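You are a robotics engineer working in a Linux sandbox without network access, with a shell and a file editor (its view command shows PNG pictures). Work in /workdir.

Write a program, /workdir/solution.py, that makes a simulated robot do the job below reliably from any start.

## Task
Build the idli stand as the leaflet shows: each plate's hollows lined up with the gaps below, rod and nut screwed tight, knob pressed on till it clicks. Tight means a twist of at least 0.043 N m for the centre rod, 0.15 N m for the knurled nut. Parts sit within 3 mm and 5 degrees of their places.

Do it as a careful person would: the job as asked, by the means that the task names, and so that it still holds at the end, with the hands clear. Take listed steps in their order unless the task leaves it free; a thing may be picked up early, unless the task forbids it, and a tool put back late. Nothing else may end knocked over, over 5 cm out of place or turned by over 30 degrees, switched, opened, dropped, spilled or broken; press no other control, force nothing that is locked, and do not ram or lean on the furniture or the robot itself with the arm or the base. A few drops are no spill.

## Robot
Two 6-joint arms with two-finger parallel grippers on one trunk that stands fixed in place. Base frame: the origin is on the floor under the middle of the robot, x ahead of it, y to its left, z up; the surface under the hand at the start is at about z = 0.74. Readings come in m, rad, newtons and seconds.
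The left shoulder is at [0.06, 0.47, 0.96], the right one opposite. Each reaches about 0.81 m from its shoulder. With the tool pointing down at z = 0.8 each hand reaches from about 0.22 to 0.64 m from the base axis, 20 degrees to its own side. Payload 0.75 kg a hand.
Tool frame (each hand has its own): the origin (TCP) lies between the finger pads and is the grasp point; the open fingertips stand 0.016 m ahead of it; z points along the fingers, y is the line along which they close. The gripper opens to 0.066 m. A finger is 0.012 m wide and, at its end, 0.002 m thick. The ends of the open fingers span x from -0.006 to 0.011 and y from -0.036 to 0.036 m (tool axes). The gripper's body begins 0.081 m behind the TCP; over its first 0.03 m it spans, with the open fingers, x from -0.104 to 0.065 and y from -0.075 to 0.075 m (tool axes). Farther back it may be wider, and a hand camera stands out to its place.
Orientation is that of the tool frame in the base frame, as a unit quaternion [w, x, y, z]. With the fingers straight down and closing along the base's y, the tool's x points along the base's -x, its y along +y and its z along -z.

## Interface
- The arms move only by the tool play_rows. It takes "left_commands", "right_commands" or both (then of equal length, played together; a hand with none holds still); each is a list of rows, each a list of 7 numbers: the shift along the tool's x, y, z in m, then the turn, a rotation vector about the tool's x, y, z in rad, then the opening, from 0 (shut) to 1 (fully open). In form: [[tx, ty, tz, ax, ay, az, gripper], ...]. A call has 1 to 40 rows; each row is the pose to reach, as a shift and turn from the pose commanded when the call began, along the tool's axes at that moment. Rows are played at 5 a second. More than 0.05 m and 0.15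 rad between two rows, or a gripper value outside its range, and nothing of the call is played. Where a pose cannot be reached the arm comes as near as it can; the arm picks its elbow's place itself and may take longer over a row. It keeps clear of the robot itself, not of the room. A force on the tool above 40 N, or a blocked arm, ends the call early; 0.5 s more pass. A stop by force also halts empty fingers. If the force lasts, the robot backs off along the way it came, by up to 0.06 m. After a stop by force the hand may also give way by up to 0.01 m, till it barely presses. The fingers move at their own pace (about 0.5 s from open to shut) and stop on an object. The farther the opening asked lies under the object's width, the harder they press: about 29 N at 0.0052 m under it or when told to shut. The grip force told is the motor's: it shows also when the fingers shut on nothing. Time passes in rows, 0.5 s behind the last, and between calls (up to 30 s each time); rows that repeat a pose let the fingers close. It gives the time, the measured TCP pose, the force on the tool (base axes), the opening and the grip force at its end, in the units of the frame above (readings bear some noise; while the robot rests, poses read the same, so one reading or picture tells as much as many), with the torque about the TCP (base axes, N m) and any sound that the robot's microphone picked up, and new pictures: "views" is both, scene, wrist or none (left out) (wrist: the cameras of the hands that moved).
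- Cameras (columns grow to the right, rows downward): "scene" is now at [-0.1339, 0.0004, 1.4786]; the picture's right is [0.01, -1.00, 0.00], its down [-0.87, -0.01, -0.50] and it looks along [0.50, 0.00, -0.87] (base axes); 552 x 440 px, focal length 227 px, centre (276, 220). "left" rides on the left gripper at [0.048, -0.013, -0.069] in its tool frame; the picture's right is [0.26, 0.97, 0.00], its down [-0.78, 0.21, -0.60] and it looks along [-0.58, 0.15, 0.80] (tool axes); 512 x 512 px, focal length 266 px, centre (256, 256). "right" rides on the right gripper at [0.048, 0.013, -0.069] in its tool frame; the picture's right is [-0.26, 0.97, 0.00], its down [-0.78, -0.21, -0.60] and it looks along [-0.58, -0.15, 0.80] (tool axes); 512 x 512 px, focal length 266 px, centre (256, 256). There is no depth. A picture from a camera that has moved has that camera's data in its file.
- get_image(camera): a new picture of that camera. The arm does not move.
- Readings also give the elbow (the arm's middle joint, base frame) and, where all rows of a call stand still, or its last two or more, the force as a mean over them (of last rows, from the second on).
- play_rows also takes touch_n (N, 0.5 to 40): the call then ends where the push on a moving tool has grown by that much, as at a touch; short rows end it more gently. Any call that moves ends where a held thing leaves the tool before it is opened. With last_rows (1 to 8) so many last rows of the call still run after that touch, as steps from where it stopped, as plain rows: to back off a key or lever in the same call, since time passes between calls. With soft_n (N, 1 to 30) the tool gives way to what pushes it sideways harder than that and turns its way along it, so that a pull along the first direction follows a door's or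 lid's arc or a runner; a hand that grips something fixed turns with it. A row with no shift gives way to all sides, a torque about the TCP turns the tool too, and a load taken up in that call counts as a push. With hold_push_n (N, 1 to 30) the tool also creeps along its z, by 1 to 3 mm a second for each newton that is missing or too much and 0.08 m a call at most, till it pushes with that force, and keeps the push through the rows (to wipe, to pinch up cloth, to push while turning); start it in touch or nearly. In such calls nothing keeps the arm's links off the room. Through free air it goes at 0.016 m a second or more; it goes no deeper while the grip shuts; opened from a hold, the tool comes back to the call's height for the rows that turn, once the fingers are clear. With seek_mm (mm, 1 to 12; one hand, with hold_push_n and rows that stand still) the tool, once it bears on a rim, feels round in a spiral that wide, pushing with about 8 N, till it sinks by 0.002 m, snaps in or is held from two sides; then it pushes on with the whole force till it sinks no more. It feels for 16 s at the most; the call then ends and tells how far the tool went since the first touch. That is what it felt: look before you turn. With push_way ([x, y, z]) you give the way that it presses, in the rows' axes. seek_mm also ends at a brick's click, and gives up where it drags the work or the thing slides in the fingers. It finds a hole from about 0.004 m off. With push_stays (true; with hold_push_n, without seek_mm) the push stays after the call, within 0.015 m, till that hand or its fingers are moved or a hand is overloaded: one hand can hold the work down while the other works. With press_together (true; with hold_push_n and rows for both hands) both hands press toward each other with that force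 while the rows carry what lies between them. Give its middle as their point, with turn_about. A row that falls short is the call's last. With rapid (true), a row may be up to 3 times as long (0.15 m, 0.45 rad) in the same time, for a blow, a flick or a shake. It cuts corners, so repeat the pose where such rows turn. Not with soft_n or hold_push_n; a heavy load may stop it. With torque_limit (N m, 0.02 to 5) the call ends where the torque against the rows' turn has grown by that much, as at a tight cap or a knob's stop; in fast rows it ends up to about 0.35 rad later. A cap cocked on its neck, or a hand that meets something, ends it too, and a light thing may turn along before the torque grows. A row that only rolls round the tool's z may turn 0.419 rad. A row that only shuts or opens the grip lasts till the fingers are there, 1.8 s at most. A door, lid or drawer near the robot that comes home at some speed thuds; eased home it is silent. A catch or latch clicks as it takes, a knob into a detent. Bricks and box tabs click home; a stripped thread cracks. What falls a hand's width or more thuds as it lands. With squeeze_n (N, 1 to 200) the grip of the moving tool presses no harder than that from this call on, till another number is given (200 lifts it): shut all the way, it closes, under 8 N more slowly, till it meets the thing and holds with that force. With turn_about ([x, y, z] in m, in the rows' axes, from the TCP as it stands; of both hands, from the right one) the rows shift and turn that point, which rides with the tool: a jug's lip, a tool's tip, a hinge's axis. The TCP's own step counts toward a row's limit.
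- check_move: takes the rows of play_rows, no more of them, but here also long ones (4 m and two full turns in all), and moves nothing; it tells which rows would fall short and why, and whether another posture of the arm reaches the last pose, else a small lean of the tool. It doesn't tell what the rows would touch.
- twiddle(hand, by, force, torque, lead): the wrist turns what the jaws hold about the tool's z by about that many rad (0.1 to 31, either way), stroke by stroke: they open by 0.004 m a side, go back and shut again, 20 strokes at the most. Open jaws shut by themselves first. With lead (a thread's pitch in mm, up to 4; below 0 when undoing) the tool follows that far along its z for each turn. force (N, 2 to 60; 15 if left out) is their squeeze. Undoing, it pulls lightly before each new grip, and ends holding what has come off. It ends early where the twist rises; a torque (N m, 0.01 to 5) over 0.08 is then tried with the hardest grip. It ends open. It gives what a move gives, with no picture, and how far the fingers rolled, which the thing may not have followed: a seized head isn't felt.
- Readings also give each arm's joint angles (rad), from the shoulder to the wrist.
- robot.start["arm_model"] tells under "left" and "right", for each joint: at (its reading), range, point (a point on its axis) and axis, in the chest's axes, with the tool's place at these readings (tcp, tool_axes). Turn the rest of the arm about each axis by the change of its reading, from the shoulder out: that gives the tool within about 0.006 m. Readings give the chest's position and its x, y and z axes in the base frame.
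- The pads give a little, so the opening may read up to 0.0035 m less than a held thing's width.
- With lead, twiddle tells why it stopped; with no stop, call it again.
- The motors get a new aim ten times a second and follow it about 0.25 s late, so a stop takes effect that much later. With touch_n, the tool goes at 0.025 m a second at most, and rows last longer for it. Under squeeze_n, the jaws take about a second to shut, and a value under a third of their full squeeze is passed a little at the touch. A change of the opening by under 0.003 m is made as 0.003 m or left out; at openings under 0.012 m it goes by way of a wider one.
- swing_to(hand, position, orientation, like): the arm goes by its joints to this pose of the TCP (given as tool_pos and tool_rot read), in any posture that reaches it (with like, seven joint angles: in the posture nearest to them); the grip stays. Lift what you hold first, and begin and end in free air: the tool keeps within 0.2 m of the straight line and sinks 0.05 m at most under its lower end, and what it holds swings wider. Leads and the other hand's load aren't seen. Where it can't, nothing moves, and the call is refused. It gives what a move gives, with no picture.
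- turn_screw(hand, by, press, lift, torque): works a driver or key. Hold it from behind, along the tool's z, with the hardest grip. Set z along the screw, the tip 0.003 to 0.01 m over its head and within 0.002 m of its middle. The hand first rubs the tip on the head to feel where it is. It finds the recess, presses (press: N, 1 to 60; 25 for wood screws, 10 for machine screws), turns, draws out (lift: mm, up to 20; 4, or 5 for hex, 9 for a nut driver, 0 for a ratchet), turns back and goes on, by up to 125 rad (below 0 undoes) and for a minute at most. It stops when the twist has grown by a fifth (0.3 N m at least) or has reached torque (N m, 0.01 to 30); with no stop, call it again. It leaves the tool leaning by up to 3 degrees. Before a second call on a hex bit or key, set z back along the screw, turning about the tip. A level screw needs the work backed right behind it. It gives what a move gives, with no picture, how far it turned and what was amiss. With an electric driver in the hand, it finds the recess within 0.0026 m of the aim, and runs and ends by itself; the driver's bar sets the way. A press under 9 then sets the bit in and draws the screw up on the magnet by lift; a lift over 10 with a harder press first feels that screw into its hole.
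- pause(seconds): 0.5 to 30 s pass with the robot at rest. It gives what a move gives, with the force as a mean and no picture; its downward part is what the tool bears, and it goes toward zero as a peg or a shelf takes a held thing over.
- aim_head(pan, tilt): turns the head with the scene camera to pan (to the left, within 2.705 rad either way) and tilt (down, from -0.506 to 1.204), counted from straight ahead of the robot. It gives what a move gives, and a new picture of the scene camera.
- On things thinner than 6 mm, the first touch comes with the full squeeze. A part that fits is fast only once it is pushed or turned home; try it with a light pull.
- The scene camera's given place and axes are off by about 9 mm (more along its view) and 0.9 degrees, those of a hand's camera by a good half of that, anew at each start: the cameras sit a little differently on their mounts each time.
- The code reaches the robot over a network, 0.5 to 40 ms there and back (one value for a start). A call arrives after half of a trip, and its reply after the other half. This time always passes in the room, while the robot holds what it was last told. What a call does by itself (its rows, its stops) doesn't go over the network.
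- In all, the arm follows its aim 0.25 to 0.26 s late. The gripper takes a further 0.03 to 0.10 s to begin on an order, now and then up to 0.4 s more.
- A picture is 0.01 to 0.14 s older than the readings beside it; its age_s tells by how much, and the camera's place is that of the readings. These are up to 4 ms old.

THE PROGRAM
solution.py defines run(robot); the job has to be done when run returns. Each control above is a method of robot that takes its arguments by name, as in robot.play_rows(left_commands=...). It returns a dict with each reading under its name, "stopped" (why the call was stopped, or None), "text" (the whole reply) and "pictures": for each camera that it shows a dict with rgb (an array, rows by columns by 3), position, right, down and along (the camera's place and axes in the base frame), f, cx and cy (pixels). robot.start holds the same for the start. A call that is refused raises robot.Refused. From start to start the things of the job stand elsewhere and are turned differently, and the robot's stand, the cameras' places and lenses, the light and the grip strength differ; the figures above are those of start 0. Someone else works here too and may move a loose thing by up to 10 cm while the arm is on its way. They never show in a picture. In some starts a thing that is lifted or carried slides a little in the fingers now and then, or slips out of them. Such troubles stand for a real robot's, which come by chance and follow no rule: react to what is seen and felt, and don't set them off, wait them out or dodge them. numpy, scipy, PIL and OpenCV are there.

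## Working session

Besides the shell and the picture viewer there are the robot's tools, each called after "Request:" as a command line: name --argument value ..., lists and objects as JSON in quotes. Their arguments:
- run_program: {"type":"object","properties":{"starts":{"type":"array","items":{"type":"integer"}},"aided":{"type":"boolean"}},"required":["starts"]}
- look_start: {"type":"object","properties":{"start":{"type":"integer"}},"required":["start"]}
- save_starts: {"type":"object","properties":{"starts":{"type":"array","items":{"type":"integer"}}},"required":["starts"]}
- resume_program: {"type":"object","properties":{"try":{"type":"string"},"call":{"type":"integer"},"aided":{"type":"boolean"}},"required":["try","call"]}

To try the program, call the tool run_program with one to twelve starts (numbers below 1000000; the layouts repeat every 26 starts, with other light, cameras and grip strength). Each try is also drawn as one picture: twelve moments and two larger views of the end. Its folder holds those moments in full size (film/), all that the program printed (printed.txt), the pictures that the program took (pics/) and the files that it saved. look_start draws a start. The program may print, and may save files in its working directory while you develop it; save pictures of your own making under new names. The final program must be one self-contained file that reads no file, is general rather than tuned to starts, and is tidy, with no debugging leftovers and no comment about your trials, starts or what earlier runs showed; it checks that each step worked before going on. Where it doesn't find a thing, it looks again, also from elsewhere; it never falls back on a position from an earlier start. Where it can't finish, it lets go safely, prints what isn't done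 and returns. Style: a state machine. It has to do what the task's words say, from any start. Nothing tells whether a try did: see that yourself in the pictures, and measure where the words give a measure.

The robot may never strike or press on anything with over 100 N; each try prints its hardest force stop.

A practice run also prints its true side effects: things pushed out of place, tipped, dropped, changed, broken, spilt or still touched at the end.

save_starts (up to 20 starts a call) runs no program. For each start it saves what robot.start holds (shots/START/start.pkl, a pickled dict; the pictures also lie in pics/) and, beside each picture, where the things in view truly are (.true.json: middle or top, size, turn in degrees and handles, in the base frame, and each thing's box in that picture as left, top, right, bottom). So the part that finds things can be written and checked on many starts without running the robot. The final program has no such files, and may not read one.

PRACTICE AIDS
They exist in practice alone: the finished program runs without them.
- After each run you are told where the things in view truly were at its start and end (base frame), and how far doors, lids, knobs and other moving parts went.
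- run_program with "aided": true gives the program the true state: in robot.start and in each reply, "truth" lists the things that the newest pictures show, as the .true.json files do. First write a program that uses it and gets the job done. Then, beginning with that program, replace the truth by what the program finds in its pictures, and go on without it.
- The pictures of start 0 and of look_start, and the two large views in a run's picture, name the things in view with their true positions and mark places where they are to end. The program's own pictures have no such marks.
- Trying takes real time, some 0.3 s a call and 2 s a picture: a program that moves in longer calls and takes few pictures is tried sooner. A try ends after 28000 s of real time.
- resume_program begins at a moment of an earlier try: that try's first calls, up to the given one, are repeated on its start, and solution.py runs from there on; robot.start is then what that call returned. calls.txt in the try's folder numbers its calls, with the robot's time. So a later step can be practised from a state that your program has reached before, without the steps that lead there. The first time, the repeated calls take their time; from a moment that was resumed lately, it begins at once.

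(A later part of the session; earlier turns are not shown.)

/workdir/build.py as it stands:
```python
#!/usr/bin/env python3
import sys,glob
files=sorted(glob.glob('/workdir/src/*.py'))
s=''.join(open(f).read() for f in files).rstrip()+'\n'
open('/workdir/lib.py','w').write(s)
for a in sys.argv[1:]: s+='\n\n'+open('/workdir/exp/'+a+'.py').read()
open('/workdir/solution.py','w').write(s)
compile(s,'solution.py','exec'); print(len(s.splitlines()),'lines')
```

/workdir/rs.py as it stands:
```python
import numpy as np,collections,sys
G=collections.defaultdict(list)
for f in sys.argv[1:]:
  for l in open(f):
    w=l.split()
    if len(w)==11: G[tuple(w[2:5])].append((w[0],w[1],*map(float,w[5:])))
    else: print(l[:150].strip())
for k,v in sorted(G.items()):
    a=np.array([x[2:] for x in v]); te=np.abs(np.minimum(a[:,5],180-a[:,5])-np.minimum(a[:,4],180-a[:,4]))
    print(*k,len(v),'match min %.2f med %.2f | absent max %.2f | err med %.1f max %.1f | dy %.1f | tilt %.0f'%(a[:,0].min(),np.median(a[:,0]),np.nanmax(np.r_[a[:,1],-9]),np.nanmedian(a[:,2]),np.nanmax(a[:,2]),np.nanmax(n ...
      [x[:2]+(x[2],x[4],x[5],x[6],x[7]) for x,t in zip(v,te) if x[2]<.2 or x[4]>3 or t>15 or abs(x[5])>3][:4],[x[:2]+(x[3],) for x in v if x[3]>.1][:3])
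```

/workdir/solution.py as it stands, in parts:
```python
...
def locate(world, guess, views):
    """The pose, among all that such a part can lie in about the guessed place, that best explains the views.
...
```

```bash
sleep 200; cd /workdir; tail -12 /tmp/bash_jobs.1000/fd371d200b03/stdout; python3 rs.py /tmp/o2.txt; grep -c . /tmp/o2.txt
```

```text
045_start9 (93, 94) 2/74 2/74 2/76 0/52 2/74
062_start79 (90,) 3/26 3/28 2/26 3/27 0/20
062_start79 (90, 91) 0/34 0/35 0/35 0/35 0/35
062_start79 (95,) 3/30 3/32 3/30 0/22 2/30
062_start79 (95, 96) 0/52 0/53 0/52 0/52 0/53
063_start131 (935, 937) 1/60 1/65 1/61 2/65 1/65
063_start131 (939,) 1/35 168/37 2/36 1/32 5/30
063_start131 (939, 941) 0/45 1/46 2/48 1/46 1/48
063_start131 (946,) 154/25 154/24 154/25 154/25 154/25
063_start131 (946, 953) 1/67 1/67 1/67 1/68 1/64
063_start131 (972,) 2/22 2/22 2/22 2/22 2/22
063_start131 (972, 974) 2/49 2/50 2/50 2/50 2/50
L foot 1 4 match min 0.48 med 0.62 | absent max -0.15 | err med 3.1 max 5.6 | dy 0.8 | tilt 0 [('062_start85', '22', 0.48, 5.6, -0.8, 0.0, 0.0), ('062_start90', '27', 0.73, 3.5, -0.4, 0.0, 0.0)] []
L foot 2 4 match min 0.74 med 0.80 | absent max -9.00 | err med 3.0 max 5.7 | dy 0.9 | tilt 0 [('062_start85', '23', 0.74, 5.7, -0.9, 0.0, 0.0), ('062_start90', '28', 0.84, 3.5, -0.5, 0.0, 0.0)] []
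L knob 1 4 match min 0.44 med 0.58 | absent max 0.02 | err med 2.6 max 3.8 | dy 0.0 | tilt 0 [('062_start85', '109', 0.64, 3.8, 0.0, 0.0, 0.0)] []
L knob 2 4 match min 0.34 med 0.36 | absent max -9.00 | err med 2.7 max 3.7 | dy 0.0 | tilt 0 [('062_start85', '110', 0.39, 3.7, 0.0, 0.0, 0.0)] []
L nut 1 4 match min 0.54 med 0.70 | absent max 0.39 | err med 3.3 max 6.6 | dy 0.0 | tilt 3 [('062_start85', '104', 0.56, 6.6, 0.0, 0.0, 0.0), ('062_start90', '87', 0.95, 3.8, 0.0, 0.0, 0.0)] [('062_start86', '85', 0.39)]
L nut 2 4 match min 0.52 med 0.59 | absent max -9.00 | err med 3.5 max 6.6 | dy 0.0 | tilt 3 [('062_start85', '105', 0.56, 6.6, 0.0, 0.0, 0.0), ('062_start90', '88', 0.63, 4.0, 0.0, 0.0, 0.0)] []
L plate 1 20 match min 0.27 med 0.54 | absent max 0.05 | err med 3.8 max 10.1 | dy 1.0 | tilt 1 [('064_start157', '62', 0.32, 3.8, 0.9, 0.0, 0.0), ('064_start157', '80', 0.27, 3.5, 0.8, 0.0, 0.0), ('062_start85', '34', 0.58, 5.9, -0.8, 0.0, 0.0), ('062_start85', '43', 0.33, 10.1, -0.5, 0.0, 0.0)] []
L plate 2 20 match min 0.00 med 0.44 | absent max -9.00 | err med 3.7 max 10.2 | dy 8.2 | tilt 1 [('064_start157', '63', 0.43, 3.7, 0.9, 0.0, 0.0), ('064_start157', '81', 0.55, 3.6, 0.9, 0.0, 0.0), ('064_start157', '108', 0.0, 2.8, 8.2, 11.0, 11.0), ('062_start85', '35', 0.46, 5.8, -0.7, 0.0, 0.0)] []
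L rod 1 4 match min 0.51 med 0.58 | absent max -0.19 | err med 2.5 max 3.0 | dy 0.0 | tilt 0 [] []
L sleeve 1 24 match min 0.38 med 0.61 | absent max 0.69 | err med 3.0 max 8.1 | dy 0.0 | tilt 0 [('062_start85', '38', 0.66, 4.1, 0.0, 0.0, 0.0), ('062_start85', '47', 0.51, 8.1, 0.0, 0.0, 0.0), ('062_start85', '55', 0.78, 4.7, 0.0, 90.0, 90.0), ('062_start85', '95', 0.76, 4.1, 0.0, 0.0, 0.0)] [('062_start86', '76', 0.69)]
L sleeve 2 29 match min -0.39 med 0.62 | absent max -9.00 | err med 3.3 max 53.5 | dy 0.0 | tilt 0 [('064_start157', '40', -0.39, 53.5, 0.0, 0.0, 0.0), ('062_start85', '39', 0.8, 4.2, 0.0, 0.0, 0.0), ('062_start85', '48', 0.59, 7.8, 0.0, 0.0, 0.0), ('062_start85', '56', 0.46, 5.7, 0.0, 90.0, 90.0)] []
L washer 1 4 match min 0.66 med 0.85 | absent max 0.00 | err med 3.2 max 6.7 | dy 0.0 | tilt 0 [('062_start85', '100', 0.66, 6.7, 0.0, 0.0, 0.0), ('062_start90', '83', 0.86, 3.8, 0.0, 0.0, 0.0)] []
L washer 2 4 match min 0.60 med 0.80 | absent max -9.00 | err med 3.3 max 6.8 | dy 0.0 | tilt 0 [('062_start85', '101', 0.6, 6.8, 0.0, 0.0, 0.0), ('062_start90', '84', 0.83, 3.8, 0.0, 0.0, 0.0)] []
S foot inspe 8 match min 0.56 med 0.78 | absent max -0.02 | err med 2.4 max 6.4 | dy 0.9 | tilt 0 [('062_start85', '25', 0.72, 6.4, -0.9, 0.0, 0.0), ('062_start85', '32', 0.56, 6.1, -0.9, 0.0, 0.0)] []
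S foot pick 2 match min 0.76 med 0.81 | absent max -0.10 | err med 3.9 max 5.9 | dy 0.8 | tilt 0 [('062_start85', '33', 0.87, 5.9, -0.8, 0.0, 0.0)] []
S foot screw 4 match min 0.58 med 0.72 | absent max -0.06 | err med 2.5 max 6.1 | dy 1.4 | tilt 0 [('062_start85', '30', 0.58, 6.1, -1.4, 0.0, 0.0)] []
S foot tight 4 match min 0.58 med 0.72 | absent max -0.01 | err med 2.4 max 6.3 | dy 1.0 | tilt 0 [('062_start85', '31', 0.58, 6.3, -1.0, 0.0, 0.0)] []
S plate inspe 56 match min 0.30 med 0.56 | absent max 0.01 | err med 2.7 max 6.1 | dy 0.9 | tilt 0 [('062_start85', '37', 0.73, 6.0, -0.8, 0.0, 0.0), ('062_start85', '41', 0.63, 6.1, -0.6, 0.0, 0.0), ('062_start85', '46', 0.4, 5.2, -0.7, 0.0, 0.0), ('062_start85', '50', 0.35, 5.6, -0.6, 0.0, 0.0)] []
S plate pick 23 match min 0.34 med 0.54 | absent max -0.01 | err med 2.5 max 5.9 | dy 0.9 | tilt 0 [('062_start85', '42', 0.35, 5.9, -0.7, 0.0, 0.0), ('062_start85', '60', 0.59, 5.8, -0.6, 0.0, 0.0), ('062_start85', '65', 0.37, 4.4, -0.5, 0.0, 0.0), ('062_start85', '70', 0.52, 5.8, -0.6, 0.0, 0.0)] []
S plate screw 1 match min 0.45 med 0.45 | absent max -0.06 | err med 1.2 max 1.2 | dy 0.6 | tilt 0 [] []
227
```

```bash
cd /workdir && pkill -f reg.py; ./build.py && cp -r src bak/src_066 && cp solution.py bak/solution_066.py && python3 -c "import ast;ast.parse(open('solution.py').read())" && grep -n "open(\|pickle\|truth" solution.py; awk 'length>122' solution.py | wc -l
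```

```text
2262 lines
0
```

Request:
run_program --starts '[183,165,167,178,162,172,160,161,164,170,174,181]'

```text
start 183: the program ran to its end; ended at 1932 s after 948 calls; force stops 0; side effects: none; picture: runs/066_start183/film.png
truly, at the start (base frame, m): three-legged stand foot middle [0.514, 0.028, 0.766], turned 179.0 degrees; idli plate middle [0.529, 0.4, 0.764], turned -80.0 degrees; spacer sleeve middle [0.316, 0.208, 0.759], turned -3.0 degrees; idli plate middle [0.357, 0.394, 0.764], turned -15.0 degrees; spacer sleeve middle [0.301, 0.123, 0.759], turned -98.0 degrees; idli plate middle [0.52, 0.225, 0.764], turned -50.0 degrees; spacer sleeve middle [0.4, -0.172, 0.759], turned 3.0 degrees; idli plate middle [0.568, -0.307, 0.764], turned -109.0 degrees; spacer sleeve middle [0.322, 0.074, 0.759], turned 135.0 degrees; idli plate middle [0.326, -0.38, 0.761], turned -146.0 degrees; spacer sleeve middle [0.338, 0.013, 0.759], turned -91.0 degrees; wide washer middle [0.447, -0.086, 0.763], turned -90.0 degrees; centre rod middle [0.345, 0.174, 0.845], turned -90.0 degrees; knurled nut middle [0.625, -0.114, 0.752], turned -57.0 degrees; black lifting knob middle [0.374, -0.08, 0.765], turned -37.0 degrees; green work board middle [0.446, 0.049, 0.755], turned -90.0 degrees
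truly, at the end (base frame, m): three-legged stand foot middle [0.442, 0.107, 0.766], turned 167.0 degrees; idli plate middle [0.44, 0.094, 0.819], turned -133.0 degrees; idli plate middle [0.44, 0.094, 0.875], turned 104.0 degrees; idli plate middle [0.44, 0.094, 0.791], turned 166.0 degrees; spacer sleeve middle [0.439, 0.094, 0.922], turned -104.0 degrees; idli plate middle [0.439, 0.095, 0.847], turned 45.0 degrees; idli plate middle [0.44, 0.094, 0.903], turned 45.0 degrees; knurled nut middle [0.439, 0.094, 0.938], turned 38.0 degrees; black lifting knob middle [0.439, 0.094, 0.96], turned -27.0 degrees
PICK: the sleeve is not where it was
THREAD: there is no way to place the nut

start 165: the program ran to its end; ended at 1724 s after 880 calls; force stops 0; side effects: none; picture: runs/066_start165/film.png
truly, at the start (base frame, m): three-legged stand foot middle [0.501, -0.016, 0.766], turned -100.0 degrees; idli plate middle [0.583, 0.364, 0.764], turned -80.0 degrees; spacer sleeve middle [0.642, 0.176, 0.759], turned 179.0 degrees; idli plate middle [0.393, 0.365, 0.764], turned -70.0 degrees; spacer sleeve middle [0.388, -0.016, 0.759], turned -44.0 degrees; idli plate middle [0.532, 0.179, 0.764], turned -2.0 degrees; idli plate middle [0.648, -0.272, 0.763], turned -65.0 degrees; spacer sleeve middle [0.443, -0.133, 0.759], turned 149.0 degrees; idli plate middle [0.395, -0.398, 0.763], turned -71.0 degrees; spacer sleeve middle [0.31, -0.024, 0.747], turned -143.0 degrees; wide washer middle [0.499, -0.121, 0.763], turned -90.0 degrees; centre rod middle [0.398, 0.138, 0.845], turned -90.0 degrees; knurled nut middle [0.315, -0.189, 0.754], turned 89.0 degrees; black lifting knob middle [0.632, 0.009, 0.765], turned -96.0 degrees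; green work board middle [0.499, 0.014, 0.755], turned -90.0 degrees
truly, at the end (base frame, m): three-legged stand foot middle [0.37, 0.087, 0.766], turned -151.0 degrees; idli plate middle [0.377, 0.075, 0.819], turned 29.0 degrees; spacer sleeve middle [0.377, 0.076, 0.922], turned -58.0 degrees; idli plate middle [0.376, 0.075, 0.903], turned -151.0 degrees; idli plate middle [0.376, 0.075, 0.791], turned -31.0 degrees; idli plate middle [0.376, 0.076, 0.847], turned -31.0 degrees; idli plate middle [0.377, 0.076, 0.875], turned 29.0 degrees; knurled nut middle [0.376, 0.075, 0.938], turned -174.0 degrees; black lifting knob middle [0.376, 0.075, 0.96], turned 2.0 degrees

start 167: the program crashed; ended at 1394 s after 678 calls; force stops 0; side effects: idli spacer2 is still touched; idli spacer2 does not stay where it was left; picture: runs/066_start167/film.png
truly, at the start (base frame, m): three-legged stand foot middle [0.459, 0.022, 0.766], turned 93.0 degrees; idli plate middle [0.531, 0.4, 0.764], turned -80.0 degrees; spacer sleeve middle [0.321, 0.042, 0.759], turned -32.0 degrees; idli plate middle [0.359, 0.395, 0.764], turned -15.0 degrees; spacer sleeve middle [0.366, -0.018, 0.759], turned -119.0 degrees; idli plate middle [0.515, 0.198, 0.764], turned 75.0 degrees; spacer sleeve middle [0.253, -0.152, 0.748], turned -95.0 degrees; idli plate middle [0.626, -0.309, 0.76], turned -6.0 degrees; spacer sleeve middle [0.402, -0.192, 0.759], turned 149.0 degrees; idli plate middle [0.389, -0.36, 0.763], turned -86.0 degrees; spacer sleeve middle [0.501, -0.218, 0.759], turned 19.0 degrees; wide washer middle [0.445, -0.085, 0.763], turned -90.0 degrees; centre rod middle [0.345, 0.175, 0.845], turned -90.0 degrees; knurled nut middle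 [0.624, -0.184, 0.752], turned 72.0 degrees; black lifting knob middle [0.393, -0.149, 0.765], turned 98.0 degrees; green work board middle [0.445, 0.05, 0.755], turned -90.0 degrees
truly, at the end (base frame, m): idli plate middle [0.33, 0.125, 0.819], turned -92.0 degrees; idli plate middle [0.33, 0.125, 0.903], turned 88.0 degrees; idli plate middle [0.329, 0.125, 0.791], turned 88.0 degrees; spacer sleeve middle [0.331, 0.125, 0.989], turned 30.0 degrees; idli plate middle [0.329, 0.125, 0.847], turned -33.0 degrees; idli plate middle [0.329, 0.125, 0.875], turned -93.0 degrees; wide washer middle [0.445, -0.085, 0.763], turned -90.0 degrees; centre rod middle [0.329, 0.125, 0.865], turned -101.0 degrees; knurled nut middle [0.625, -0.184, 0.752], turned 73.0 degrees; black lifting knob middle [0.393, -0.149, 0.765], turned 98.0 degrees; green work board middle [0.445, 0.05, 0.755], turned -90.0 degrees
Traceback (most recent call last):
  File "solution.py", line 2262, in run
    Job(robot).run()
    ~~~~~~~~~~~~~~^^
  File "solution.py", line 2250, in run
    state = getattr(self, state.name.lower())()
  File "solution.py", line 2064, in thread
    seated = slide_on(arm, pos + aim, rot, rise)
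  File "solution.py", line 1657, in slide_on
    if not work_down(arm, pos + max(height, 3 * MM) * UP, rot, step):
           ~~~~~~~~~^^^^^^^^^^^^^^^^^^^^^^^^^^^^^^^^^^^^^^^^^^^^^^^^
  File "solution.py", line 1649, in work_down
    arm.follow([q for q in path if q is not None])
    ~~~~~~~~~~^^^^^^^^^^^^^^^^^^^^^^^^^^^^^^^^^^^^
  File "solution.py", line 346, in follow
    return self.send(poses + poses[-1:] * hold, **options)
           ~~~~~~~~~^^^^^^^^^^^^^^^^^^^^^^^^^^^^^^^^^^^^^^
  File "solution.py", line 330, in send
    return reply
           ^^^^^
UnboundLocalError: cannot access local variable 'reply' where it is not associated with a value

start 178: the program ran to its end; ended at 2020 s after 1004 calls; force stops 0; side effects: none; picture: runs/066_start178/film.png
truly, at the start (base frame, m): three-legged stand foot middle [0.572, 0.016, 0.766], turned 100.0 degrees; idli plate middle [0.631, 0.4, 0.764], turned -80.0 degrees; spacer sleeve middle [0.377, 0.21, 0.759], turned 22.0 degrees; idli plate middle [0.439, 0.473, 0.763], turned -168.0 degrees; spacer sleeve middle [0.459, 0.101, 0.759], turned -149.0 degrees; idli plate middle [0.62, 0.225, 0.764], turned -50.0 degrees; spacer sleeve middle [0.399, 0.018, 0.759], turned 94.0 degrees; idli plate middle [0.71, -0.355, 0.762], turned 129.0 degrees; spacer sleeve middle [0.527, -0.16, 0.759], turned -83.0 degrees; idli plate middle [0.423, -0.35, 0.764], turned -123.0 degrees; spacer sleeve middle [0.479, -0.122, 0.759], turned 156.0 degrees; wide washer middle [0.545, -0.085, 0.763], turned -90.0 degrees; centre rod middle [0.445, 0.175, 0.845], turned -90.0 degrees; knurled nut middle [0.364, -0.091, 0.749], turned -57.0 degrees; black lifting knob middle [0.573, -0.155, 0.765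], turned -69.0 degrees; green work board middle [0.545, 0.05, 0.755], turned -90.0 degrees
truly, at the end (base frame, m): three-legged stand foot middle [0.445, 0.124, 0.766], turned 84.0 degrees; idli plate middle [0.433, 0.126, 0.791], turned 84.0 degrees; idli plate middle [0.433, 0.126, 0.847], turned -37.0 degrees; idli plate middle [0.433, 0.126, 0.819], turned 23.0 degrees; idli plate middle [0.433, 0.126, 0.875], turned 143.0 degrees; spacer sleeve middle [0.433, 0.126, 0.922], turned -1.0 degrees; idli plate middle [0.433, 0.126, 0.903], turned -158.0 degrees; knurled nut middle [0.432, 0.126, 0.938], turned -141.0 degrees; black lifting knob middle [0.432, 0.126, 0.96], turned -98.0 degrees
THREAD: the left arm was stopped: stopped in row 7 (left hand): the held thing left the tool; the commanded pose is now the measured one
PICK: the left arm was stopped: stopped in row 4 (left hand): the held thing left the tool; the commanded pose is now the measured one

start 162: the program ran to its end; ended at 2928 s after 1268 calls; force stops 0; side effects: none; picture: runs/066_start162/film.png
truly, at the start (base frame, m): three-legged stand foot middle [0.484, -0.063, 0.766], turned -103.0 degrees; idli plate middle [0.541, 0.364, 0.764], turned 84.0 degrees; spacer sleeve middle [0.39, 0.115, 0.759], turned 3.0 degrees; idli plate middle [0.343, 0.358, 0.764], turned 170.0 degrees; idli plate middle [0.52, 0.136, 0.764], turned -49.0 degrees; spacer sleeve middle [0.363, 0.161, 0.759], turned 130.0 degrees; idli plate middle [0.61, -0.401, 0.763], turned -15.0 degrees; spacer sleeve middle [0.629, -0.24, 0.747], turned 52.0 degrees; idli plate middle [0.334, -0.365, 0.764], turned -24.0 degrees; spacer sleeve middle [0.342, -0.12, 0.759], turned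 -25.0 degrees; wide washer middle [0.449, -0.175, 0.763], turned -89.0 degrees; centre rod middle [0.345, 0.084, 0.845], turned -89.0 degrees; knurled nut middle [0.319, -0.056, 0.758], turned 66.0 degrees; black lifting knob middle [0.665, -0.11, 0.753], turned -57.0 degrees; green work board middle [0.447, -0.04, 0.755], turned -89.0 degrees; idli stand leaflet middle [0.744, 0.256, 0.873], turned -88.0 degrees
truly, at the end (base frame, m): three-legged stand foot middle [0.319, 0.04, 0.766], turned -150.0 degrees; idli plate middle [0.325, 0.029, 0.819], turned 30.0 degrees; idli plate middle [0.326, 0.029, 0.903], turned -151.0 degrees; idli plate middle [0.325, 0.029, 0.791], turned 90.0 degrees; idli plate middle [0.326, 0.029, 0.847], turned 91.0 degrees; spacer sleeve middle [0.326, 0.029, 0.922], turned 99.0 degrees; idli plate middle [0.326, 0.029, 0.875], turned 149.0 degrees; centre rod middle [0.325, 0.029, 0.865], turned -89.0 degrees; knurled nut middle [0.325, 0.029, 0.938], turned 78.0 degrees; black lifting knob middle [0.665, -0.11, 0.753], turned -57.0 degrees
CHOOSE: no knob is to be seen
CHOOSE: no knob is to be seen
CHOOSE: no knob is to be seen
CHOOSE: no knob is to be seen
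CHOOSE: no knob is to be seen
CHOOSE: no knob is to be seen
CHOOSE: no knob is to be seen
CHOOSE: no knob is to be seen
Not done: knob not put on

start 172: the program ran to its end; ended at 2501 s after 1121 calls; force stops 0; side effects: none; picture: runs/066_start172/film.png
truly, at the start (base frame, m): three-legged stand foot middle [0.528, 0.029, 0.766], turned 24.0 degrees; idli plate middle [0.531, 0.4, 0.764], turned -80.0 degrees; spacer sleeve middle [0.312, 0.193, 0.759], turned -59.0 degrees; idli plate middle [0.359, 0.395, 0.764], turned -15.0 degrees; spacer sleeve middle [0.264, -0.032, 0.747], turned 2.0 degrees; idli plate middle [0.52, 0.225, 0.764], turned -50.0 degrees; spacer sleeve middle [0.526, -0.183, 0.759], turned 69.0 degrees; idli plate middle [0.606, -0.302, 0.762], turned -94.0 degrees; spacer sleeve middle [0.562, -0.093, 0.759], turned 92.0 degrees; idli plate middle [0.334, -0.31, 0.764], turned -177.0 degrees; spacer sleeve middle [0.317, -0.082, 0.759], turned 96.0 degrees; wide washer middle [0.445, -0.085, 0.763], turned -90.0 degrees; centre rod middle [0.345, 0.175, 0.845], turned -90.0 degrees; knurled nut middle [0.515, -0.124, 0.758], turned 71.0 degrees; black lifting knob middle [0.667, -0.111, 0.753], turned 144.0 degrees; green work board middle [0.445, 0.05, 0.755], turned -90.0 degrees
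truly, at the end (base frame, m): three-legged stand foot middle [0.375, 0.075, 0.766], turned 107.0 degrees; idli plate middle [0.363, 0.072, 0.847], turned -132.0 degrees; idli plate middle [0.363, 0.071, 0.903], turned -133.0 degrees; idli plate middle [0.363, 0.071, 0.791], turned 108.0 degrees; idli plate middle [0.363, 0.072, 0.819], turned -73.0 degrees; spacer sleeve middle [0.363, 0.072, 0.922], turned -174.0 degrees; idli plate middle [0.363, 0.072, 0.875], turned -73.0 degrees; knurled nut middle [0.363, 0.072, 0.938], turned 6.0 degrees; black lifting knob middle [0.699, -0.039, 0.753], turned 145.0 degrees
CHOOSE: no knob is to be seen
CHOOSE: there is no way to bring the knob
CHOOSE: there is no way to bring the knob
CHOOSE: there is no way to bring the knob
CHOOSE: there is no way to bring the knob
CHOOSE: there is no way to bring the knob
CHOOSE: there is no way to bring the knob
CHOOSE: there is no way to bring the knob
Not done: knob not put on

start 160: the program ran to its end; ended at 1796 s after 880 calls; force stops 0; side effects: none; picture: runs/066_start160/film.png
truly, at the start (base frame, m): three-legged stand foot middle [0.461, -0.01, 0.766], turned 92.0 degrees; idli plate middle [0.531, 0.35, 0.764], turned -80.0 degrees; spacer sleeve middle [0.328, 0.068, 0.759], turned -39.0 degrees; idli plate middle [0.339, 0.422, 0.762], turned -88.0 degrees; spacer sleeve middle [0.377, -0.085, 0.759], turned 107.0 degrees; idli plate middle [0.52, 0.175, 0.764], turned -50.0 degrees; spacer sleeve middle [0.261, -0.208, 0.747], turned -180.0 degrees; idli plate middle [0.58, -0.413, 0.764], turned 127.0 degrees; spacer sleeve middle [0.308, -0.171, 0.759], turned -11.0 degrees; idli plate middle [0.334, -0.368, 0.764], turned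 23.0 degrees; spacer sleeve middle [0.337, -0.072, 0.759], turned 147.0 degrees; wide washer middle [0.445, -0.135, 0.763], turned -90.0 degrees; centre rod middle [0.345, 0.125, 0.845], turned -90.0 degrees; knurled nut middle [0.402, -0.15, 0.758], turned 87.0 degrees; black lifting knob middle [0.566, -0.071, 0.765], turned -50.0 degrees; green work board middle [0.445, 0.0, 0.755], turned -90.0 degrees
truly, at the end (base frame, m): three-legged stand foot middle [0.366, 0.067, 0.766], turned 118.0 degrees; idli plate middle [0.355, 0.06, 0.819], turned 58.0 degrees; idli plate middle [0.355, 0.061, 0.903], turned 118.0 degrees; idli plate middle [0.354, 0.061, 0.791], turned -2.0 degrees; spacer sleeve middle [0.355, 0.061, 0.922], turned 91.0 degrees; idli plate middle [0.355, 0.061, 0.847], turned -122.0 degrees; idli plate middle [0.355, 0.061, 0.875], turned 178.0 degrees; knurled nut middle [0.355, 0.061, 0.938], turned -41.0 degrees; black lifting knob middle [0.355, 0.061, 0.96], turned -62.0 degrees

start 161: the program ran to its end; ended at 1693 s after 876 calls; force stops 0; side effects: none; picture: runs/066_start161/film.png
truly, at the start (base frame, m): three-legged stand foot middle [0.522, 0.0, 0.766], turned -90.0 degrees; idli plate middle [0.581, 0.35, 0.764], turned -80.0 degrees; spacer sleeve middle [0.34, 0.187, 0.759], turned 167.0 degrees; idli plate middle [0.409, 0.345, 0.764], turned -15.0 degrees; spacer sleeve middle [0.444, -0.112, 0.759], turned -3.0 degrees; idli plate middle [0.57, 0.175, 0.764], turned -50.0 degrees; spacer sleeve middle [0.354, -0.219, 0.759], turned -42.0 degrees; idli plate middle [0.631, -0.293, 0.764], turned 26.0 degrees; spacer sleeve middle [0.45, -0.182, 0.759], turned -5.0 degrees;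 idli plate middle [0.409, -0.345, 0.764], turned -65.0 degrees; spacer sleeve middle [0.407, -0.041, 0.759], turned -14.0 degrees; wide washer middle [0.495, -0.135, 0.763], turned -90.0 degrees; centre rod middle [0.395, 0.125, 0.845], turned -90.0 degrees; knurled nut middle [0.338, -0.009, 0.758], turned -13.0 degrees; black lifting knob middle [0.552, -0.125, 0.765], turned -114.0 degrees; green work board middle [0.495, 0.0, 0.755], turned -90.0 degrees
truly, at the end (base frame, m): three-legged stand foot middle [0.405, 0.079, 0.766], turned -102.0 degrees; idli plate middle [0.418, 0.076, 0.847], turned -103.0 degrees; idli plate middle [0.418, 0.077, 0.903], turned -103.0 degrees; idli plate middle [0.418, 0.076, 0.791], turned -101.0 degrees; spacer sleeve middle [0.418, 0.077, 0.922], turned -119.0 degrees; idli plate middle [0.418, 0.077, 0.819], turned -43.0 degrees; idli plate middle [0.418, 0.077, 0.875], turned -162.0 degrees; knurled nut middle [0.418, 0.077, 0.938], turned -9.0 degrees; black lifting knob middle [0.418, 0.077, 0.96], turned -159.0 degrees

start 164: the program ran to its end; ended at 1619 s after 861 calls; force stops 0; side effects: none; picture: runs/066_start164/film.png
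truly, at the start (base frame, m): three-legged stand foot middle [0.466, -0.089, 0.766], turned -6.0 degrees; idli plate middle [0.625, 0.277, 0.764], turned -80.0 degrees; spacer sleeve middle [0.351, 0.11, 0.748], turned 90.0 degrees; idli plate middle [0.453, 0.271, 0.764], turned -15.0 degrees; spacer sleeve middle [0.547, 0.101, 0.759], turned -138.0 degrees; idli plate middle [0.634, -0.075, 0.764], turned 93.0 degrees; spacer sleeve middle [0.406, -0.004, 0.759], turned 66.0 degrees; idli plate middle [0.665, -0.459, 0.764], turned 23.0 degrees; spacer sleeve middle [0.7, -0.231, 0.759], turned 127.0 degrees; idli plate middle [0.428, -0.456, 0.764], turned -64.0 degrees; spacer sleeve middle [0.654, -0.21, 0.759], turned -53.0 degrees; wide washer middle [0.541, -0.208, 0.763], turned -90.0 degrees; centre rod middle [0.439, 0.051, 0.845], turned -90.0 degrees; knurled nut middle [0.646, -0.316, 0.758], turned 120.0 degrees; black lifting knob middle [0.482, -0.322, 0.765], turned 95.0 degrees; green work board middle [0.54, -0.073, 0.755], turned -90.0 degrees
truly, at the end (base frame, m): three-legged stand foot middle [0.414, -0.134, 0.766], turned -30.0 degrees; idli plate middle [0.421, -0.123, 0.875], turned -90.0 degrees; idli plate middle [0.421, -0.123, 0.903], turned -151.0 degrees; spacer sleeve middle [0.421, -0.123, 0.922], turned -75.0 degrees; idli plate middle [0.421, -0.123, 0.791], turned -30.0 degrees; idli plate middle [0.421, -0.123, 0.819], turned -90.0 degrees; idli plate middle [0.421, -0.123, 0.847], turned -31.0 degrees; centre rod middle [0.421, -0.123, 0.865], turned -119.0 degrees; knurled nut middle [0.421, -0.123, 0.938], turned 95.0 degrees; black lifting knob middle [0.421, -0.123, 0.96], turned 114.0 degrees

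start 170: the program ran to its end; ended at 2334 s after 1071 calls; force stops 0; side effects: none; picture: runs/066_start170/film.png
truly, at the start (base frame, m): three-legged stand foot middle [0.559, -0.227, 0.766], turned -93.0 degrees; idli plate middle [0.53, 0.3, 0.764], turned -81.0 degrees; spacer sleeve middle [0.532, 0.0, 0.759], turned -134.0 degrees; idli plate middle [0.335, 0.334, 0.764], turned 165.0 degrees; spacer sleeve middle [0.297, -0.072, 0.759], turned 70.0 degrees; idli plate middle [0.455, 0.111, 0.764], turned 5.0 degrees; spacer sleeve middle [0.384, -0.239, 0.759], turned 75.0 degrees; idli plate middle [0.564, -0.485, 0.761], turned -155.0 degrees; spacer sleeve middle [0.287, 0.067, 0.759], turned -104.0 degrees; idli plate middle [0.345, -0.45, 0.764], turned -118.0 degrees; spacer sleeve middle [0.59, -0.098, 0.759], turned -174.0 degrees; wide washer middle [0.436, -0.184, 0.763], turned -91.0 degrees; centre rod middle [0.34, 0.078, 0.845], turned -91.0 degrees; knurled nut middle [0.282, 0.022, 0.758], turned 6.0 degrees; black lifting knob middle [0.597, -0.032, 0.765], turned -67.0 degrees; green work board middle [0.438, -0.049, 0.755], turned -91.0 degrees
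truly, at the end (base frame, m): three-legged stand foot middle [0.401, -0.093, 0.766], turned -59.0 degrees; idli plate middle [0.412, -0.087, 0.819], turned 2.0 degrees; idli plate middle [0.412, -0.087, 0.903], turned -179.0 degrees; spacer sleeve middle [0.412, -0.087, 0.923], turned -130.0 degrees; idli plate middle [0.412, -0.086, 0.791], turned 62.0 degrees; idli plate middle [0.412, -0.087, 0.847], turned 62.0 degrees; idli plate middle [0.412, -0.087, 0.875], turned -119.0 degrees; wide washer middle [0.428, -0.187, 0.761], turned -79.0 degrees; centre rod middle [0.412, -0.087, 0.865], turned -109.0 degrees; knurled nut middle [0.282, 0.022, 0.758], turned 6.0 degrees; black lifting knob middle [0.597, -0.032, 0.765], turned -67.0 degrees
PICK: the right arm was stopped: stopped in row 5 (right hand): the held thing left the tool; the commanded pose is now the measured one
PICK: the right arm was stopped: stopped in row 4 (right hand): the held thing left the tool; the commanded pose is now the measured one
CHOOSE: there is no way to bring the washer
CHOOSE: there is no way to bring the washer
CHOOSE: there is no way to bring the washer
CHOOSE: there is no way to bring the washer
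CHOOSE: there is no way to bring the washer
CHOOSE: there is no way to bring the washer
CHOOSE: there is no way to bring the washer
Not done: washer not put on, nut not put on, knob not put on

start 174: the program ran to its end; ended at 1726 s after 868 calls; force stops 0; side effects: none; picture: runs/066_start174/film.png
truly, at the start (base frame, m): three-legged stand foot middle [0.353, 0.032, 0.766], turned 78.0 degrees; idli plate middle [0.531, 0.4, 0.764], turned -80.0 degrees; spacer sleeve middle [0.265, 0.302, 0.747], turned 55.0 degrees; idli plate middle [0.335, 0.442, 0.764], turned 15.0 degrees; spacer sleeve middle [0.398, 0.171, 0.759], turned 5.0 degrees; idli plate middle [0.547, 0.144, 0.764], turned 86.0 degrees; spacer sleeve middle [0.531, -0.092, 0.759], turned -110.0 degrees; idli plate middle [0.617, -0.248, 0.762], turned -111.0 degrees; spacer sleeve middle [0.444, 0.064, 0.759], turned 17.0 degrees; idli plate middle [0.358, -0.335, 0.764], turned -48.0 degrees; spacer sleeve middle [0.261, 0.028, 0.747], turned 170.0 degrees; wide washer middle [0.445, -0.085, 0.763], turned -90.0 degrees; centre rod middle [0.345, 0.175, 0.845], turned -90.0 degrees; knurled nut middle [0.607, -0.019, 0.758], turned -53.0 degrees; black lifting knob middle [0.366, -0.133, 0.765], turned 130.0 degrees; green work board middle [0.445, 0.05, 0.755], turned -90.0 degrees
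truly, at the end (base frame, m): three-legged stand foot middle [0.335, 0.049, 0.766], turned 89.0 degrees; idli plate middle [0.322, 0.049, 0.819], turned 28.0 degrees; spacer sleeve middle [0.323, 0.049, 0.922], turned 55.0 degrees; idli plate middle [0.323, 0.049, 0.903], turned 88.0 degrees; idli plate middle [0.322, 0.049, 0.791], turned 89.0 degrees; idli plate middle [0.322, 0.049, 0.847], turned -30.0 degrees; idli plate middle [0.322, 0.049, 0.875], turned 28.0 degrees; knurled nut middle [0.322, 0.049, 0.938], turned -120.0 degrees; black lifting knob middle [0.322, 0.049, 0.96], turned -157.0 degrees

start 181: the program ran to its end; ended at 2011 s after 1002 calls; force stops 0; side effects: none; picture: runs/066_start181/film.png
truly, at the start (base frame, m): three-legged stand foot middle [0.455, -0.065, 0.766], turned -87.0 degrees; idli plate middle [0.522, 0.363, 0.764], turned -72.0 degrees; spacer sleeve middle [0.266, 0.07, 0.747], turned -123.0 degrees; idli plate middle [0.334, 0.326, 0.764], turned 82.0 degrees; idli plate middle [0.52, 0.125, 0.764], turned -50.0 degrees; spacer sleeve middle [0.554, -0.012, 0.759], turned -129.0 degrees; idli plate middle [0.572, -0.476, 0.762], turned -66.0 degrees; spacer sleeve middle [0.314, -0.074, 0.759], turned -60.0 degrees; idli plate middle [0.359, -0.395, 0.764], turned -65.0 degrees; spacer sleeve middle [0.318, 0.027, 0.759], turned 169.0 degrees; wide washer middle [0.445, -0.185, 0.763], turned -90.0 degrees; centre rod middle [0.345, 0.075, 0.845], turned -90.0 degrees; knurled nut middle [0.358, -0.013, 0.758], turned -74.0 degrees; black lifting knob middle [0.605, -0.244, 0.765], turned 128.0 degrees; green work board middle [0.445, -0.05, 0.755], turned -90.0 degrees
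truly, at the end (base frame, m): three-legged stand foot middle [0.318, -0.142, 0.766], turned -30.0 degrees; idli plate middle [0.324, -0.131, 0.819], turned -90.0 degrees; spacer sleeve middle [0.325, -0.131, 0.922], turned -9.0 degrees; idli plate middle [0.325, -0.131, 0.903], turned 89.0 degrees; idli plate middle [0.325, -0.131, 0.847], turned -29.0 degrees; idli plate middle [0.325, -0.13, 0.791], turned -30.0 degrees; idli plate middle [0.325, -0.131, 0.875], turned 29.0 degrees; wide washer middle [0.325, -0.131, 0.931], turned 56.0 degrees; centre rod middle [0.325, -0.131, 0.865], turned -100.0 degrees; knurled nut middle [0.325, -0.131, 0.938], turned -58.0 degrees; black lifting knob middle [0.325, -0.131, 0.96], turned 154.0 degrees
TIGHTEN_ROD: the collar is not in the fingers
TIGHTEN_ROD: the collar is not in the fingers
```

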